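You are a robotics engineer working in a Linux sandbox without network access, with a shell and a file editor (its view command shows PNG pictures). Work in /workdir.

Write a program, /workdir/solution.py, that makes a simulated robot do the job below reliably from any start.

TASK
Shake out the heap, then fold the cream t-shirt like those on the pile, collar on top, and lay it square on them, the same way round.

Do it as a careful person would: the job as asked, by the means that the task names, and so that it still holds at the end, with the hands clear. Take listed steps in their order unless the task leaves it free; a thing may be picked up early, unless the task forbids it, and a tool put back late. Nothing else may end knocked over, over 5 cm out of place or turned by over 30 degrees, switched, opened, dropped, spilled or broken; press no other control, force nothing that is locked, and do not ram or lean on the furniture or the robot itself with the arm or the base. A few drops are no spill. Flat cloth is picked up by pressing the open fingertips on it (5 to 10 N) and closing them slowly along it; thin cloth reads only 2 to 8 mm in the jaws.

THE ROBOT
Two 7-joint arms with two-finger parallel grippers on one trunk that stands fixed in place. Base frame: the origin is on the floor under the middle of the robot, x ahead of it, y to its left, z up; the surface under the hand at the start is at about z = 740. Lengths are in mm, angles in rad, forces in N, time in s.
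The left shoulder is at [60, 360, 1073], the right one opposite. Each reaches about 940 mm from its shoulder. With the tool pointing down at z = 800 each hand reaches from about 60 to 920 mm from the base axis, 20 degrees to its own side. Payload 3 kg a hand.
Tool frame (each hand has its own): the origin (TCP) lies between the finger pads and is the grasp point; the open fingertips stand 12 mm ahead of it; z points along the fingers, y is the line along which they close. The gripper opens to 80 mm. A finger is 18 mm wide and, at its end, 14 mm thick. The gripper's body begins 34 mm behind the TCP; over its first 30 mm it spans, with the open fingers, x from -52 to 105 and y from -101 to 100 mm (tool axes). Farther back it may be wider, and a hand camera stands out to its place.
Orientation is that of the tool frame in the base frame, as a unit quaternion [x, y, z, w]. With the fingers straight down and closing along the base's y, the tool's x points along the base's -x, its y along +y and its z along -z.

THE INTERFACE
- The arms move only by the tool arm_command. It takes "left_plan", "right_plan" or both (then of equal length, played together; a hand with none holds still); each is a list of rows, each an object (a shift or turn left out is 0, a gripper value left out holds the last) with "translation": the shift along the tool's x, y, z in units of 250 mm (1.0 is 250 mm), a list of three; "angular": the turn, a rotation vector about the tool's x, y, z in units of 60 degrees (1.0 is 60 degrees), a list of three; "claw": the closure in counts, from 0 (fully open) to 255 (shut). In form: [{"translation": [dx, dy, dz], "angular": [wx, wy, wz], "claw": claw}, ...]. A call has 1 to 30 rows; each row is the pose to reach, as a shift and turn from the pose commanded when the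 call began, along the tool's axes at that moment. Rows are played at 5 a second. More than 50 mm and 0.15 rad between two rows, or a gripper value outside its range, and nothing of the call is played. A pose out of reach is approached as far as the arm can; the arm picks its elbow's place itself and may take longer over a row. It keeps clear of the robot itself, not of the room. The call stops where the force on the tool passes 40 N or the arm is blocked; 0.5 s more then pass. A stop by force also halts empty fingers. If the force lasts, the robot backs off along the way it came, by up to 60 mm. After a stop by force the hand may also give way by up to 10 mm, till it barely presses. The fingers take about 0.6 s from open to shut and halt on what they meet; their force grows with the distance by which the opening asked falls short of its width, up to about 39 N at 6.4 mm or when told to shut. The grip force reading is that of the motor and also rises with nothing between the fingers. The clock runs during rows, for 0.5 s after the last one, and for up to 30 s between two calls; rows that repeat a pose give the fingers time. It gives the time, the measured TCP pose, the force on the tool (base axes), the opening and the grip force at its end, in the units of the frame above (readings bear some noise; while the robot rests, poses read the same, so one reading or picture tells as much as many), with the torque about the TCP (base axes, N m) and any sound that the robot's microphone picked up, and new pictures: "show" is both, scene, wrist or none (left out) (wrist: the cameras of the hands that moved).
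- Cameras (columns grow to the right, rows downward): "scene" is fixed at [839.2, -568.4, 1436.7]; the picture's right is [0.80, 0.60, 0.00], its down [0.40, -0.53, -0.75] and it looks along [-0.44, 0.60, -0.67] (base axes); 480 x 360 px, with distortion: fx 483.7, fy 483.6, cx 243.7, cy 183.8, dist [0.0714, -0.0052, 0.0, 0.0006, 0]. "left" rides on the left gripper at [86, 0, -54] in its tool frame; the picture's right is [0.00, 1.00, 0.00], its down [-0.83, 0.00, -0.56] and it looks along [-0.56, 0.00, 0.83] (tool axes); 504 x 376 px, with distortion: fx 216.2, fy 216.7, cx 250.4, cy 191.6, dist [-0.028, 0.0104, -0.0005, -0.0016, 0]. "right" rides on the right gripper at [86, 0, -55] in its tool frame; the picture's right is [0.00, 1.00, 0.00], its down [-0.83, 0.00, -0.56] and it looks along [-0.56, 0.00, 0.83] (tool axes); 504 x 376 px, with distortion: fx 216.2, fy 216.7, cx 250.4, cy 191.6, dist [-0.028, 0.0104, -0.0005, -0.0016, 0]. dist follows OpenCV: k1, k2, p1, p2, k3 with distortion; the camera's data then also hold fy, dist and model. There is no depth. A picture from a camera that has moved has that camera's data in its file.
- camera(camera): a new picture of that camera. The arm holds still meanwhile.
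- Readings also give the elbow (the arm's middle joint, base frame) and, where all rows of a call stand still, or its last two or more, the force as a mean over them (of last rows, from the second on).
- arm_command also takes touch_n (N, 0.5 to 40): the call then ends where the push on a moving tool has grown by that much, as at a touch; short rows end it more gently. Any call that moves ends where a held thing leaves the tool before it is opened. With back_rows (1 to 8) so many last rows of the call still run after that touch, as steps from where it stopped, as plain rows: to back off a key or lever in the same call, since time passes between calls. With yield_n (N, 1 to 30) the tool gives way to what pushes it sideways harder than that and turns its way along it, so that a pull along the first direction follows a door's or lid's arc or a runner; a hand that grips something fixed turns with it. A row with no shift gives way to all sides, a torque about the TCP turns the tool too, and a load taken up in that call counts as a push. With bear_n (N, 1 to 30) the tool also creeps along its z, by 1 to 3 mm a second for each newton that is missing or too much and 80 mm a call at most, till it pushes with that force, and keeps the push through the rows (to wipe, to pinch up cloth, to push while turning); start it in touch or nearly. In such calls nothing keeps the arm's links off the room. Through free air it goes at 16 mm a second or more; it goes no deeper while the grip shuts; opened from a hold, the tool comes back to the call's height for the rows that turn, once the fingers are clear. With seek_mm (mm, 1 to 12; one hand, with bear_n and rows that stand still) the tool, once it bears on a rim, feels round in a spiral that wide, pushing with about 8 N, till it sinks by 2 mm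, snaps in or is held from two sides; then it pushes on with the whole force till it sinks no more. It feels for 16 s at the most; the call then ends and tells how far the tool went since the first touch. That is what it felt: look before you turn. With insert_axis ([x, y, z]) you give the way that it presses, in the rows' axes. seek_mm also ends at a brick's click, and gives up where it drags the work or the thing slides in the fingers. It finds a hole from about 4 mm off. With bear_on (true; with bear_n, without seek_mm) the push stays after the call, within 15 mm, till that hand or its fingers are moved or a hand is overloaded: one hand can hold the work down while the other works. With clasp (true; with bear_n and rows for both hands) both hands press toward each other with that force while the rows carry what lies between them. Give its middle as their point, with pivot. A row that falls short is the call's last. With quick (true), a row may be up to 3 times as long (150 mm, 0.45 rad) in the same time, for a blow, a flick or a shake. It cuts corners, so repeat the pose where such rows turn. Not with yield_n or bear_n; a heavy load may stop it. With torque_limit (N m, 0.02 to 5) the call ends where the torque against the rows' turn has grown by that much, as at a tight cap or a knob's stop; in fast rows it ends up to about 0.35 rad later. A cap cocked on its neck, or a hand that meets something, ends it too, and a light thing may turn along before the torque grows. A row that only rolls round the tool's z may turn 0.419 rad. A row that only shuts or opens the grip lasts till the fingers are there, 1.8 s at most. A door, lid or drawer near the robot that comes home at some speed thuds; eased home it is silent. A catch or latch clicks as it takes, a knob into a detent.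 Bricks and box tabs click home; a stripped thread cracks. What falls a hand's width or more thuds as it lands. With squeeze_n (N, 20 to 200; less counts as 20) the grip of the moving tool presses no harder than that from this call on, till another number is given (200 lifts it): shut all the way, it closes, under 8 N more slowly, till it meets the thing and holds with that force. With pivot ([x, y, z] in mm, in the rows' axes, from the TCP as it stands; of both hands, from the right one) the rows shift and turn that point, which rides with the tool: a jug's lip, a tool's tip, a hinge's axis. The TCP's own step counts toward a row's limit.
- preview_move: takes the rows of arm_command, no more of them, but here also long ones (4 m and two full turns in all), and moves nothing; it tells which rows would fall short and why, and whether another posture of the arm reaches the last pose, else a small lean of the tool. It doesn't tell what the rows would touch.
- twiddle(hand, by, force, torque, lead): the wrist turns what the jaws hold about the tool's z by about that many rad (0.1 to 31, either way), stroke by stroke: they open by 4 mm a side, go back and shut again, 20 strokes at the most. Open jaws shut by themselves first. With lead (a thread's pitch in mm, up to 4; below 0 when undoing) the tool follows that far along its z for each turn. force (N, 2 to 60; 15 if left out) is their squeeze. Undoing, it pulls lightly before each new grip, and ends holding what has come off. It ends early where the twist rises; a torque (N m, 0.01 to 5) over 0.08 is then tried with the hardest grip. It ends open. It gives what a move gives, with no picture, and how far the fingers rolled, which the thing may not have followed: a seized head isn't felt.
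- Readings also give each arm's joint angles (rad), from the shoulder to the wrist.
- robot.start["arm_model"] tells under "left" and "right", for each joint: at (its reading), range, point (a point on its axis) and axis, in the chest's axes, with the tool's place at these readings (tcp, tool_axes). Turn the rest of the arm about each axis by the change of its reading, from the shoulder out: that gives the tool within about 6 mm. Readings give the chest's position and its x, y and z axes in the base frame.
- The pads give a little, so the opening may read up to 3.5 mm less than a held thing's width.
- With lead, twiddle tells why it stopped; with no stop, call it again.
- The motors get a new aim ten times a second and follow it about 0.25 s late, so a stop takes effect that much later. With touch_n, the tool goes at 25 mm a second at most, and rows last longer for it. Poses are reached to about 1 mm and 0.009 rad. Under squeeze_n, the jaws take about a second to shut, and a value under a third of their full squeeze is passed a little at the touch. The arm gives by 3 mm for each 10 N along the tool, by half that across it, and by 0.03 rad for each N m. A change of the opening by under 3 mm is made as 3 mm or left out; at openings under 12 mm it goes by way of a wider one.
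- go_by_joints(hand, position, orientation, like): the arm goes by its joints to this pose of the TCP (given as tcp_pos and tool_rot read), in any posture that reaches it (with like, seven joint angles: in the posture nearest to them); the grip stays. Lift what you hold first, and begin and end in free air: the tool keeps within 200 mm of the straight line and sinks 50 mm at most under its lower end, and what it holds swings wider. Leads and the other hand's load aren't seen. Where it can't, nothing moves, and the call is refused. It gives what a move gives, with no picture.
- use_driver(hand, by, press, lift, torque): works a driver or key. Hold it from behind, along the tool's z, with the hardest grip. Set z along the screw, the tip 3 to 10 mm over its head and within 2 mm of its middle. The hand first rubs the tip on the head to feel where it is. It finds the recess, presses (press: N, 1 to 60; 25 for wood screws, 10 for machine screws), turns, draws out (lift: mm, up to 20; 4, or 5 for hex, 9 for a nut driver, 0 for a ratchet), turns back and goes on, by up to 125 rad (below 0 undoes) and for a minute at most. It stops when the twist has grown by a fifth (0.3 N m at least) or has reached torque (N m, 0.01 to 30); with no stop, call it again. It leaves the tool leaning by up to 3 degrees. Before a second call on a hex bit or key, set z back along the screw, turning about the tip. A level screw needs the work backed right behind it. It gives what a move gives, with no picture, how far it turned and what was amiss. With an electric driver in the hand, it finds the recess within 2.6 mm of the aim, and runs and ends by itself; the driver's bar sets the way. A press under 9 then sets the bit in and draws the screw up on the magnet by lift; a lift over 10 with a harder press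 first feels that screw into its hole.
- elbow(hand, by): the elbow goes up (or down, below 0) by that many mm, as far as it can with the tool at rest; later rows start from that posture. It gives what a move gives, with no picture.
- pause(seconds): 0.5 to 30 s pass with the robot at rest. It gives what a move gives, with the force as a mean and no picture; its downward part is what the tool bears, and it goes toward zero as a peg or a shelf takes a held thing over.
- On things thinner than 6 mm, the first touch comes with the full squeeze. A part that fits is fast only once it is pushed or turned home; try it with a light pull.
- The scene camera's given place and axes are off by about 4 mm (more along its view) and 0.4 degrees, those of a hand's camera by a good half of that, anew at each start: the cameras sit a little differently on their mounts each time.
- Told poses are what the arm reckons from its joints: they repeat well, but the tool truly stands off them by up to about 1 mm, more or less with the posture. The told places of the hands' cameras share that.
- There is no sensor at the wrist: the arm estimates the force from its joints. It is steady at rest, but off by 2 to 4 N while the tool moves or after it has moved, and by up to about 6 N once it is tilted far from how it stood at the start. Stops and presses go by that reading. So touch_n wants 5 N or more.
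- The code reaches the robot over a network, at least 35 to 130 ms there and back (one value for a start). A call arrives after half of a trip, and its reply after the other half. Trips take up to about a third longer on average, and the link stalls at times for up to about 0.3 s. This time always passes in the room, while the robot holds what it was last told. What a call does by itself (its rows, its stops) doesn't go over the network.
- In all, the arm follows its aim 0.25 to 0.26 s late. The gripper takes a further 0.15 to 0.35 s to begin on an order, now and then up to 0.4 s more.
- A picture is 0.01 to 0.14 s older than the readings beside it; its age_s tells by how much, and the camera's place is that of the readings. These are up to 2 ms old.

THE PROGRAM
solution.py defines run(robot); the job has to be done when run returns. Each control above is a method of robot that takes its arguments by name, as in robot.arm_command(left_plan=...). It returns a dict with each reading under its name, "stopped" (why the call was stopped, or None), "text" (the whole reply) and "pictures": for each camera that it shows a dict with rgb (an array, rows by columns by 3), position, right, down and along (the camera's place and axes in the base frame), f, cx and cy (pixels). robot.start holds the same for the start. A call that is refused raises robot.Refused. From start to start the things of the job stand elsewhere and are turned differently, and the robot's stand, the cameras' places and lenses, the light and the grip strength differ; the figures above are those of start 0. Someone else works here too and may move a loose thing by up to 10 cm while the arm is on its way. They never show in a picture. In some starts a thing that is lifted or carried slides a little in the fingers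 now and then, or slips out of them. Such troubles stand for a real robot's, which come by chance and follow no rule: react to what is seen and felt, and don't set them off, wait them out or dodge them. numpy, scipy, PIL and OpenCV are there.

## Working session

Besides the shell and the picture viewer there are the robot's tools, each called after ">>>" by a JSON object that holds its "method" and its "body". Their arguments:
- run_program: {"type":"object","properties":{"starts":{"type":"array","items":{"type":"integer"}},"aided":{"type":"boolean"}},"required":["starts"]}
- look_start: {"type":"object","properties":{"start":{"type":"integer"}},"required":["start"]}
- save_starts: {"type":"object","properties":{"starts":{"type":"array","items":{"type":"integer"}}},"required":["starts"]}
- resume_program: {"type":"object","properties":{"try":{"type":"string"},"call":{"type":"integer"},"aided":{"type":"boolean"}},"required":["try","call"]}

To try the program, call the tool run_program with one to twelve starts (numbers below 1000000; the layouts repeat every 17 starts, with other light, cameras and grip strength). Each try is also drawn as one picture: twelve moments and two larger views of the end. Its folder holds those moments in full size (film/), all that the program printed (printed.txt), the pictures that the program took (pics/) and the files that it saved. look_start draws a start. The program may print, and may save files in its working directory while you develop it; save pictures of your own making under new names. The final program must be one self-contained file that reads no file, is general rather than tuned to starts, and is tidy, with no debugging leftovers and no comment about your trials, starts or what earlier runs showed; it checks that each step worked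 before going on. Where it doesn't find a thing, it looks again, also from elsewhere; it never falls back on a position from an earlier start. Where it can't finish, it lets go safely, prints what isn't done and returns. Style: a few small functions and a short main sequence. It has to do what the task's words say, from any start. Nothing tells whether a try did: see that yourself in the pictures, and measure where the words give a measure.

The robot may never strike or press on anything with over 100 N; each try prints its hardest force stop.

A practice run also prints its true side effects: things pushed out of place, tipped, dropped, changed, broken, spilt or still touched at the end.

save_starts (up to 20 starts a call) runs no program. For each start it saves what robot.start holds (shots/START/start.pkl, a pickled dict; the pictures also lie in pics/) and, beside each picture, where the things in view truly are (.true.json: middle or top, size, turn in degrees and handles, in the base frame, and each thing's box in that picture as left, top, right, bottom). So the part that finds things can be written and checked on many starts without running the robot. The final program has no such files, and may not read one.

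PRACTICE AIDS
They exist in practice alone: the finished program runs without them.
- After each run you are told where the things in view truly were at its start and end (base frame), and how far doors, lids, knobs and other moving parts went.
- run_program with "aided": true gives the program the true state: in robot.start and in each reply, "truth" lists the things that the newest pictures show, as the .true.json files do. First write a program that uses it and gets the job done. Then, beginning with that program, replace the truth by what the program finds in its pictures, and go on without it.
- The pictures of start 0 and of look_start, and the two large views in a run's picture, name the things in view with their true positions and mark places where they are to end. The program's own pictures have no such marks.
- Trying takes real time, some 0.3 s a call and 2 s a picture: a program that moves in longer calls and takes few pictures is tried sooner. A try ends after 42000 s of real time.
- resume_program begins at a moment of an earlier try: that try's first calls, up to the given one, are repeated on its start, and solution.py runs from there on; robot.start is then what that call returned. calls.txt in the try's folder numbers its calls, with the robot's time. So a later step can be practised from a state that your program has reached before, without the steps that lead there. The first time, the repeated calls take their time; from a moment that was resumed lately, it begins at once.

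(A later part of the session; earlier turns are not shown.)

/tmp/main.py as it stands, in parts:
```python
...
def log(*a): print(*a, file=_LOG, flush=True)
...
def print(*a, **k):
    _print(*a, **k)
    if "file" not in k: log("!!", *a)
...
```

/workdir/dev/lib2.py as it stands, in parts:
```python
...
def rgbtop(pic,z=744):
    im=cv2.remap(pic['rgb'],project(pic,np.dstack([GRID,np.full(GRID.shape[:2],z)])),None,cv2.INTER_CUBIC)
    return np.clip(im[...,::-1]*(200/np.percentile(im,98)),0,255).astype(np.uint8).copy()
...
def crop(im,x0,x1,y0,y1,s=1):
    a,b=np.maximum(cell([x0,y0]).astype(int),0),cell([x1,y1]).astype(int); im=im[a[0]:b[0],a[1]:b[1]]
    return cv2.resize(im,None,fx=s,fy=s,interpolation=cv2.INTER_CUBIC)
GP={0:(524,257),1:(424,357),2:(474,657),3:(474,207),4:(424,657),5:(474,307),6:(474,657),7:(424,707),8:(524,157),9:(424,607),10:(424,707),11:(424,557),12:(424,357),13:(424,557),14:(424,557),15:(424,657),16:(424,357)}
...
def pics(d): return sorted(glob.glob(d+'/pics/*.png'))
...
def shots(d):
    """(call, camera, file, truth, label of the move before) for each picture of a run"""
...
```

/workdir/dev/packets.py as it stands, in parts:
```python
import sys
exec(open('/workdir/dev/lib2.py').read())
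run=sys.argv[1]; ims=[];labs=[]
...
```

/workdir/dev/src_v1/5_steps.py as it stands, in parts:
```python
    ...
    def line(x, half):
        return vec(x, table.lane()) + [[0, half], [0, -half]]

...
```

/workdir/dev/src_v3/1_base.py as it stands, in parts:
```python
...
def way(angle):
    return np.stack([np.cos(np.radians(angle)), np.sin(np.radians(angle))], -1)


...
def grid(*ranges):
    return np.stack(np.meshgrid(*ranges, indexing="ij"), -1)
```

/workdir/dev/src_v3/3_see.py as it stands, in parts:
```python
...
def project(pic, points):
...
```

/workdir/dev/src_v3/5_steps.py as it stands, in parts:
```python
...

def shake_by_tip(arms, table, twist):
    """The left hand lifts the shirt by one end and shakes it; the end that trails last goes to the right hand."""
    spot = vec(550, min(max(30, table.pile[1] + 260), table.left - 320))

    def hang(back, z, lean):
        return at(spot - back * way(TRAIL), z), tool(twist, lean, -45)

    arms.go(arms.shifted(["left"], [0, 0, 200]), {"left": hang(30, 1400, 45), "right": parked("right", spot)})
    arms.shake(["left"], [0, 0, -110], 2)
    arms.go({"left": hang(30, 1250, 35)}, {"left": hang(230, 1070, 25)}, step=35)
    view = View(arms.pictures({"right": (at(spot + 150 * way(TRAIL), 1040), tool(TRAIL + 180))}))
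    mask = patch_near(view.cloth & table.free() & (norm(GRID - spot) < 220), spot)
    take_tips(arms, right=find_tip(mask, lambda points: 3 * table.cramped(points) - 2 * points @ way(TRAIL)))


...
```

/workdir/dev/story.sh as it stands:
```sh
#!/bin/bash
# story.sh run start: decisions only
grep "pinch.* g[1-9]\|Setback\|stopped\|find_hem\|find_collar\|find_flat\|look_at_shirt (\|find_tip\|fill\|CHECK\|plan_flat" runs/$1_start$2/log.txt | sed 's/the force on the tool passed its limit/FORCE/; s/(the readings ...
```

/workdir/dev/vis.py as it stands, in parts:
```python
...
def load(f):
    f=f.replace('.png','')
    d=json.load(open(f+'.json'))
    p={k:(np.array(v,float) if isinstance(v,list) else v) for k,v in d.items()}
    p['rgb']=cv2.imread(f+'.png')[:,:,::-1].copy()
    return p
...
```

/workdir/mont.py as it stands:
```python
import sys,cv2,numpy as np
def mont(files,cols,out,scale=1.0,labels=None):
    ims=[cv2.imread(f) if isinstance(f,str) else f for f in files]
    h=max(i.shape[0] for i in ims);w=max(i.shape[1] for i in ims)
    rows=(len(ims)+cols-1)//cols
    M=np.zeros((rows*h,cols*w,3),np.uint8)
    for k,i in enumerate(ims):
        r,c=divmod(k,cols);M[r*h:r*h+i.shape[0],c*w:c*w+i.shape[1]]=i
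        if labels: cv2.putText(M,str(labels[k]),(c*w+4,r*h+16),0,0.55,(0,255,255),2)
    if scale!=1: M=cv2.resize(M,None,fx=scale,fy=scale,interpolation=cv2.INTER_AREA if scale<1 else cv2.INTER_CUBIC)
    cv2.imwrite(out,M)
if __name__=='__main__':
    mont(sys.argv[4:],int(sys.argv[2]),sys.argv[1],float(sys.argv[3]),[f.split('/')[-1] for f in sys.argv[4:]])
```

View /tmp/a.png

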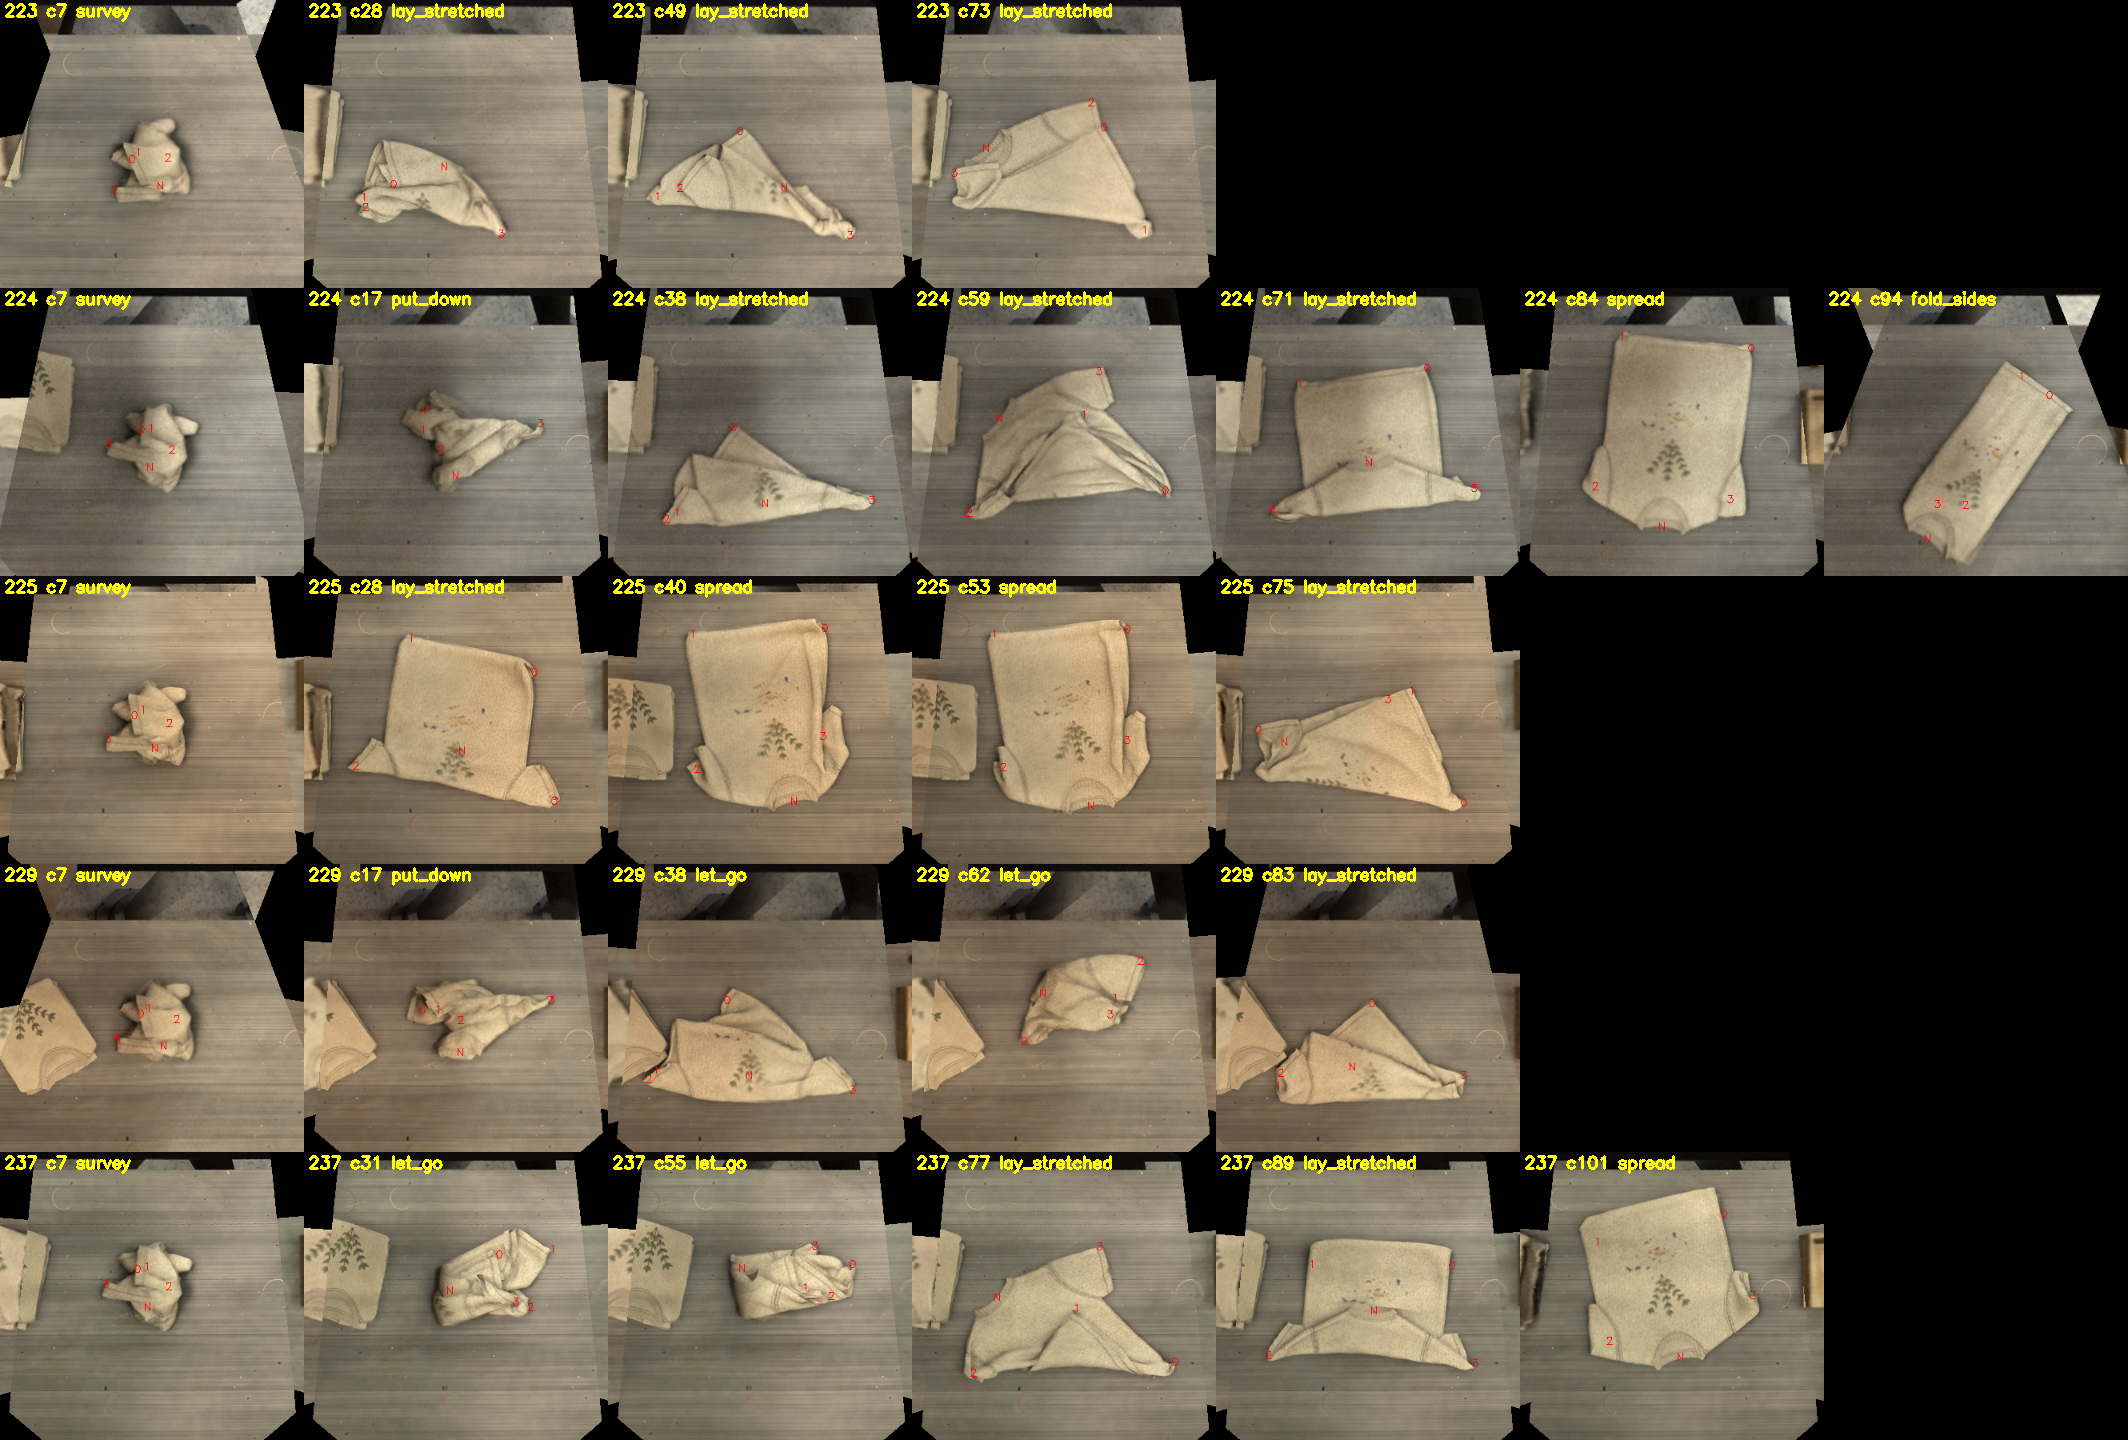

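```bash
cd /workdir; cat > dev/tips.py <<'EOF'
import sys
exec(open('/workdir/dev/lib2.py').read())
ims=[];labs=[]
for d in sum((sorted(glob.glob(f'runs/{r}_start*')) for r in sys.argv[1:]),[]):
    L=open(d+'/log.txt').read().split('\n')
    for s in shots(d):
        if s['hist'] and s['hist'][-1].endswith('shake_by_tip') and s['cam']=='right' and s['truth'] is not None:
            i=[k for k,l in enumerate(L) if l.startswith(f"{s['call']} pic")][0]
            m=[re.search(r'find_tip \(\[(.*), (.*)\], (.*)\)',l) for l in L[i:i+3] if 'find_tip' in l]
            w=[re.search(r' r \[.*?\] w([\d.]+)',l).group(1) for l in L[i:i+8] if 'pinch' in l and ' r [' in l]
            if not m or len(w)<2: continue
            x,y,a=map(float,m[0].groups()); im=rgbtop(load(s['file'])); x0,y0=x-130,y-70
            im=crop(im,x0,x0+260,y0,y0+260,1.7); f=lambda p:tuple(int(v) for v in ((np.array(p[:2])-[x0,y0])*.85)[::-1])
            for j,p in enumerate(s['truth']): cv2.putText(im,'0123N'[j],tuple(np.array(f(p))+[-4,4]),0,0.45,(0,0,255),1)
            cv2.line(im,f([x,y]+26*way(a+90)),f([x,y]-26*way(a+90)),(255,0,0),1)
            ims.append(cv2.resize(im,(220,220))); labs.append(f"{d[-3:]} c{s['call']} w{[v for v in w if float(v)<20][:1]}")
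mont(ims,8,'/tmp/a.png',1,labs)
EOF
python3 dev/tips.py 026; for s in 221 222 226 227 228 233; do echo "=== $s"; bash dev/story.sh 026 $s | head -7; done
```

```text
=== 221

LOOK a26 | hem 21.4 | col 13.0 | flat 24.0 | tip [630.1,-265.4],105.2 |12 [24] T l [627,-263,757] w5.8 g7 f3  | tip [534.3,-120.5],85.6 |20 [44] T r [534,-116,755] w5.0 g18 f1 
LOOK a131 | hem 3.0 | col 5.3 | flat 9.9
32 [67] spread/pinch l [422,-39,755] w2.9 g18 f4 r [428,-328,754] w3.4 g10 f30  | plan [824.0,-82.1,0.0]
LOOK a163 | hem 1.7 | col 5.1 | flat 1.8
44 [103] fold_sides/pinch l [355,13,755] w3.9 g15 f8 r [776,34,756] w4.3 g12 f7 
LOOK a94 |   fill 0.94 widths at 0,-190,-100,100,220 [207. 201. 206. 201. 192.]
=== 222

LOOK a29 | hem 21.3 | col 12.4 | flat 24.0 | tip [661.9,-153.0],124.7 |12 [24] T l [660,-150,756] w4.8 g6 f2  | tip [578.7,-20.2],124.8 |19 [43] T r [579,-20,756] w50.9 g1 f4  |20 [46] T r [577,-17,755] w4.9 g20 f4 
LOOK a134 | hem 3.3 | col 4.9 | flat 10.0
32 [70] spread/pinch l [400,71,755] w3.6 g12 f8 r [413,-232,756] w4.0 g43 f1  | plan [796.0,51.5,15.0]
LOOK a165 | hem 2.2 | col 5.4 | flat 1.8
44 [104] fold_sides/pinch l [710,141,755] w3.6 g42 f8 r [314,26,756] w3.6 g43 f7 
LOOK a100 |   fill 0.95 widths at 0,-190,-100,100,220 [213. 210. 212. 212. 210.]
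=== 226

LOOK a28 | hem 21.4 | col 12.3 | flat 24.0 | tip [661.6,-256.7],118.5 |12 [20] T l [659,-254,758] w5.6 g5 f2  | tip [560.3,-65.0],111.1 |20 [40] T r [558,-61,754] w5.3 g14 f3 
LOOK a132 | hem 2.8 | col 4.4 | flat 9.7
32 [64] spread/pinch l [405,-11,754] w4.3 g7 f9 r [447,-312,755] w4.0 g10 f8  | plan [796.0,-64.8,0.0]
LOOK a165 | hem 1.9 | col 5.4 | flat 2.8
43 [91] fold_sides/pinch l [736,42,755] w44.0 g0 f2 r [325,41,756] w42.5 g1 f3 
44 [99] fold_sides/pinch l [738,42,754] w4.3 g8 f7 r [325,41,755] w4.3 g29 f9 
=== 227

LOOK a26 | hem 21.4 | col 13.0 | flat 24.0 | tip [612.4,86.8],107.0 |12 [19] T l [612,91,756] w5.1 g11 f1  | tip [624.0,55.9],124.7 |20 [40] T r [621,59,755] w11.3 g1 f2 
LOOK a112 | hem 7.4 | col 2.6 | flat 24.0 | tip [788.2,435.6],-134.1 | tip [398.4,152.5],23.9 |33 [66] T l [786,432,755] w4.7 g39 f3 r [403,154,755] w4.3 g7 f2 
LOOK a125 | hem 3.3 | col 4.1 | flat 11.1
45 [88] spread/pinch l [457,422,755] w4.2 g14 f6 r [408,127,756] w4.1 g15 f8  | plan [818.0,175.5,5.0]
LOOK a158 | hem 2.6 | col 5.1 | flat 1.0
58 [125] fold_sides/pinch l [745,60,755] w4.2 g12 f8 r [348,38,757] w3.7 g15 f8 
=== 228

LOOK a27 | hem 21.2 | col 13.1 | flat 24.0 | tip [585.0,169.3],86.1 |13 [22] T l [586,173,755] w4.4 g20 f1  | tip [519.0,90.1],65.8 |21 [43] T r [521,95,755] w4.2 g11 f3 
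LOOK a116 | hem 7.3 | col 2.8 | flat 11.5 | tip [784.7,450.5],-140.7 | tip [386.9,167.6],21.9 |34 [68] T l [782,448,755] w4.6 g9 f1 r [391,170,755] w4.2 g12 f4 
LOOK a120 | hem 4.0 | col 4.8 | flat 24.0
47 [93] spread/pinch l [457,396,756] w3.6 g30 f6 r [404,112,758] w4.0 g29 f8  | plan [814.0,125.4,-20.0]
LOOK a157 | hem 2.6 | col 4.7 | flat 1.2
58 [121] fold_sides/pinch l [340,193,757] w4.8 g29 f8 r [702,70,756] w3.6 g19 f7 
=== 233

LOOK a28 | hem 21.3 | col 12.7 | flat 24.0 | tip [625.6,-242.0],105.8 |12 [20] T l [623,-239,757] w4.0 g22 f2  | tip [566.7,26.2],116.9 |20 [41] T r [564,30,755] w5.4 g9 f4 
LOOK a136 | hem 2.9 | col 4.5 | flat 10.0
32 [64] spread/pinch l [405,74,755] w2.9 g22 f7 r [418,-215,754] w4.0 g8 f11  | plan [774.0,19.7,25.0]
LOOK a169 | hem 1.8 | col 5.8 | flat 2.3
43 [98] fold_sides/pinch l [683,98,755] w4.7 g6 f8 r [303,-88,755] w3.6 g22 f8 
LOOK a99 |   fill 0.94 widths at 0,-190,-100,100,220 [213. 207. 211. 209. 204.]
```

View /tmp/a.png

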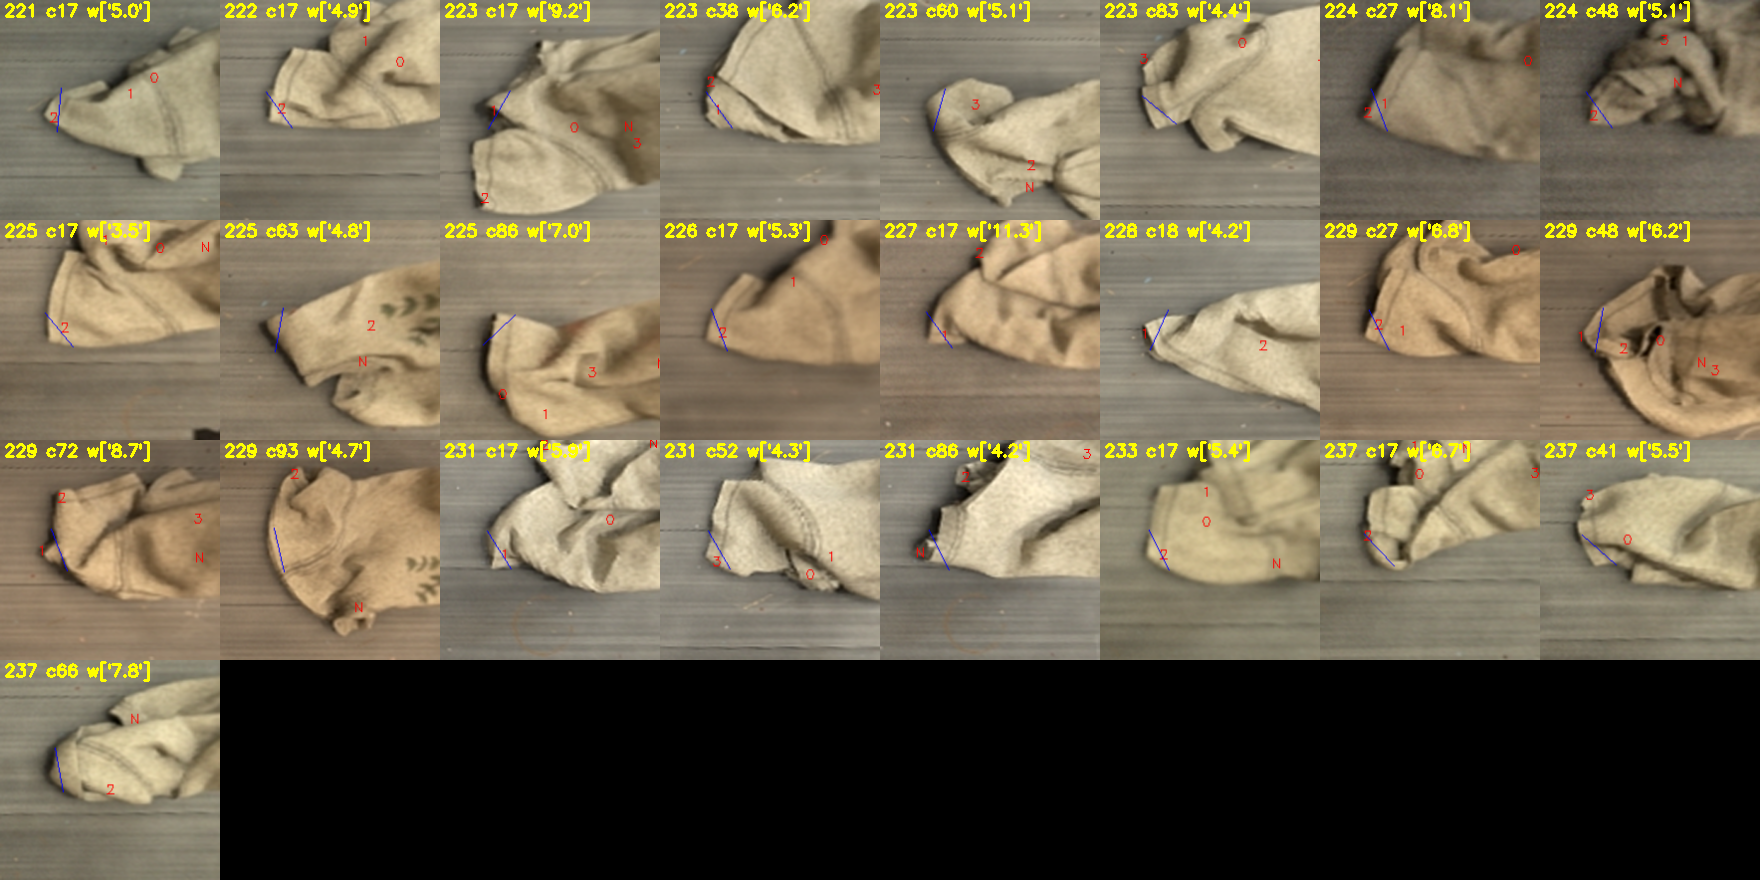

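```bash
cd /workdir; grep -v "pic \|\*" runs/026_start227/log.txt | awk '{t=$2; gsub(/[\[\]]/,"",t); printf "%s:%s(%d) ", $1, $3, t-p; p=t} END {print ""}' | sed 's/open_up\///g; s/open_by_sleeves\///g'; grep "pic right" runs/026_start2{21,22,26,27,28,33}/log.txt | grep outline | awk -F: '!s[$1]++' | cut -c1-260; python3 - <<'EOF'
exec(open('/workdir/dev/lib2.py').read())
ims=[];labs=[]
for n in (221,222,227,233):
    d=f'runs/026_start{n}'; S=shots(d); k=[s for s in S if s['hist'] and s['hist'][-1].startswith('check_stack')][1:4]
    for s in k: ims.append(cv2.resize(np.clip(cv2.imread(s['file'])[200:376,110:400]*1.4,0,255).astype(np.uint8),None,fx=1.8,fy=1.8,interpolation=cv2.INTER_CUBIC)); labs.append(str(n))
mont(ims,3,'/tmp/a.png',1,labs)
EOF
```

```text
1:survey(2) 4:survey/look_at_pile(3) VARIANT:(-5) 6:look_at_shirt(8) 9:open_up(3) 10:take_tips/pinch(5) 11:take_tips/pinch(1) 12:take_tips/pinch(2) 13:shake_by_tip(6) 14:shake_by_tip/shake(3) 15:shake_by_tip(3) 16:shake_by_tip(2) 18:take_tips/pinch(3) 19:take_tips/pinch(1) 20:take_tips/pinch(3) 21:lay_stretched(3) 22:lay_stretched(3) 23:lay_stretched/shake(2) 24:lay_stretched(3) 25:lay_stretched/release(1) 26:lay_stretched/release(1) 27:look_at_shirt(3) 28:look_at_shirt/unwind(2) 31:take_tips/pinch(3) 32:take_tips/pinch(2) 33:take_tips/pinch(3) 34:lay_stretched(3) 35:lay_stretched(3) 36:lay_stretched/shake(1) 37:lay_stretched(4) 38:lay_stretched/release(1) 39:lay_stretched/release(1) 40:look_at_shirt(3) 43:spread/pinch(4) 44:spread/pinch(1) 45:spread/pinch(1) 46:spread(6) 47:spread/shake(3) 48:spread(5) 49:spread/release(1) 50:spread/release(1) 51:look_at_shirt(3) 52:look_at_shirt/unwind(1) 53:look_at_shirt/unwind(2) 56:fold_sides/pinch(6) 57:fold_sides/pinch(2) 58:fold_sides/pinch(7) 59:fold_sides(5) 60:fold_sides(4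) 61:fold_sides/release(2) 62:fold_sides/release(1) 63:look_at_pile(2) 65:check_strip/look_at_shirt(4) fill:widths(-142) 68:lay_on_pile/pinch(146) 69:lay_on_pile/pinch(1) 70:lay_on_pile/pinch(7) 71:lay_on_pile(5) 72:lay_on_pile(3) 73:lay_on_pile/release(2) 74:lay_on_pile/release(1) 75:check_stack/look_at_pile(4) 76:look_at_pile/unwind(2) CHECK:the(-172) 78:check_stack(175) 80:check_stack(5) 82:check_stack(7) 83:check_stack(1) !!:shirt(-188) 
runs/026_start221/log.txt:75 pic right [[555, -316, 786], [610, -428, 791], [530, -395, 792], [553, -401, 801], [602, -369, 783], 816.0] ('outline', [[348, -379, 798], [438, -559, 799], [622, -485, 777], [534, -269, 806]]) ([501.0, -415.0, 771.0], 28.0) ([511.
runs/026_start222/log.txt:69 pic right [[579, -301, 795], [587, -411, 795], [525, -368, 787], [540, -365, 793], [593, -369, 791], 813.0] ('outline', [[364, -470, 800], [575, -477, 787], [577, -237, 791], [367, -259, 803]]) ([486.0, -363.0, 771.0], 1.0) ([495.0
runs/026_start226/log.txt:75 pic right [[689, -214, 791], [734, -314, 794], [683, -305, 792], [669, -293, 797], [720, -238, 783], 816.0] ('outline', [[476, -280, 811], [577, -457, 802], [768, -363, 794], [666, -163, 803]]) ([639.0, -307.0, 771.0], 30.0) ([648.
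runs/026_start227/log.txt:77 pic right [[650, -133, 788], [628, -295, 793], [603, -191, 789], [602, -173, 789], [656, -183, 784], 823.0] ('outline', [[422, -263, 789], [618, -308, 804], [656, -66, 793], [443, -51, 798]]) ([548.0, -174.0, 771.0], -8.0) ([557.0,
runs/026_start228/log.txt:77 pic right [[598, -106, 789], [531, -262, 786], [513, -140, 794], [522, -145, 789], [572, -166, 788], 815.0] ('outline', [[331, -176, 810], [532, -269, 800], [606, -54, 794], [404, 13, 806]]) ([482.0, -125.0, 771.0], -21.0) ([492.0,
runs/026_start233/log.txt:69 pic right [[566, -326, 795], [613, -439, 791], [540, -390, 790], [555, -389, 792], [605, -365, 783], 820.0] ('outline', [[350, -343, 799], [420, -538, 805], [619, -486, 797], [545, -252, 778]]) ([498.0, -399.0, 771.0], 16.0) ([509.
```

View /tmp/a.png

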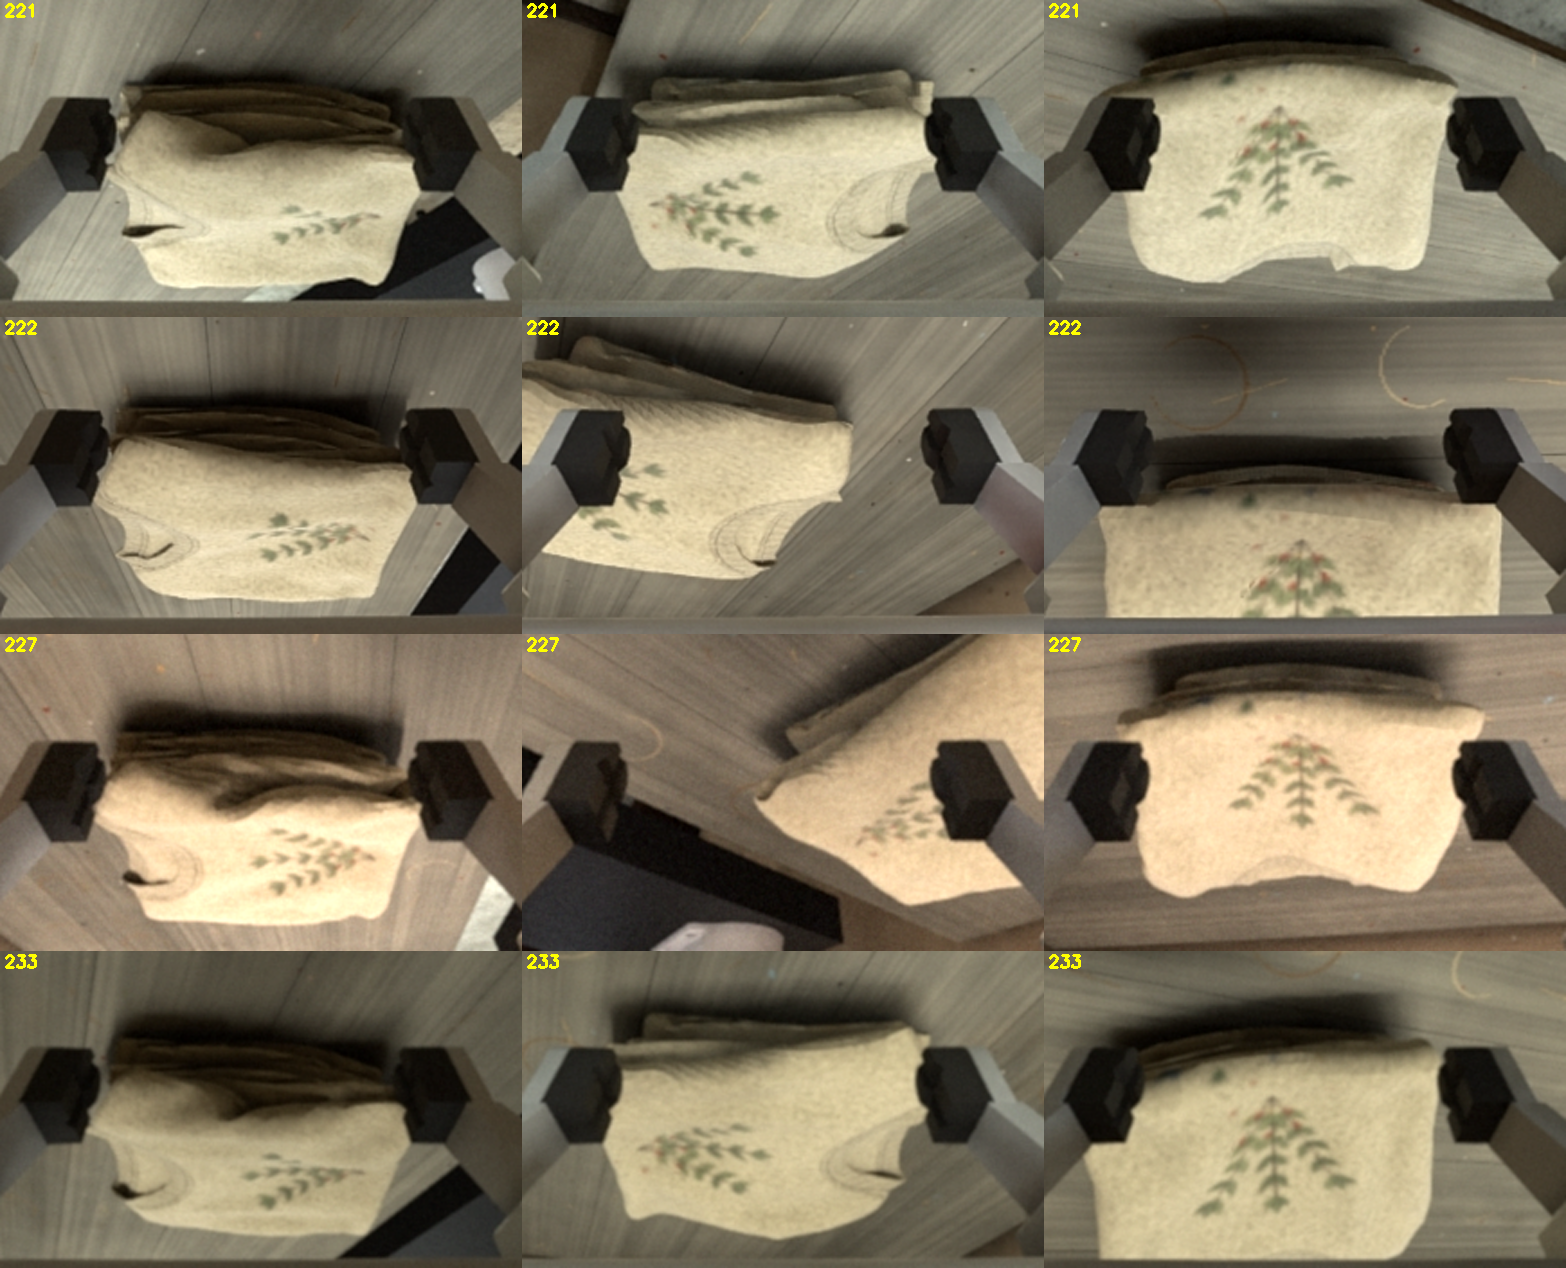

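```bash
cd /workdir; python3 - <<'EOF'
exec(open('/workdir/dev/lib2.py').read())
for n in (231,227,228,221,224):
    d=f'runs/026_start{n}'; P=[load(f) for f in pics(d) if 'scene' not in f][:14]; front=GP[n%17][0]-189
    res=[]
    for X in range(front+690,front+790,5):
        G=grid([float(X)],np.arange(-300,600,3.),np.arange(760,1100,3.))[0]; T=[]
        for p in P:
            uv=project(p,G); ok=(uv>3).all(-1)&(uv<[500,350]).all(-1)&~((uv[...,1]>240)&(abs(uv[...,0]-252)>65))
            g=np.log(cv2.remap(p['rgb'],uv,None,cv2.INTER_LINEAR).astype(np.float32).mean(-1)+2); g=cv2.GaussianBlur(g,(0,0),1)-cv2.GaussianBlur(g,(0,0),4)
            ok=ndimage.binary_erosion(ok,iterations=8)
            if ok.sum()>500: T.append((np.clip(g,-.05,.05),ok))
        num=den=0
        for i,(a,oa) in enumerate(T):
            for b,ob in T[:i]:
                o=oa&ob
                if o.sum()>500: num+=(a*b)[o].sum(); den+=np.sqrt((a*a)[o].sum()*(b*b)[o].sum())
        res.append((round(num/max(den,1e-9),3),X-front))
    print(n,front,sorted(res)[::-1][:4])
EOF
```

```text
231 235 [(np.float32(0.58), 690), (np.float32(0.509), 695), (np.float32(0.507), 710), (np.float32(0.492), 715)]
227 285 [(np.float32(0.655), 690), (np.float32(0.628), 695), (np.float32(0.623), 700), (np.float32(0.62), 705)]
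228 235 [(np.float32(0.751), 690), (np.float32(0.719), 710), (np.float32(0.715), 705), (np.float32(0.706), 695)]
221 335 [(np.float32(0.488), 705), (np.float32(0.468), 695), (np.float32(0.419), 700), (np.float32(0.401), 690)]
224 285 [(np.float32(0.908), 745), (np.float32(0.705), 690), (np.float32(0.67), 695), (np.float32(0.666), 700)]
```

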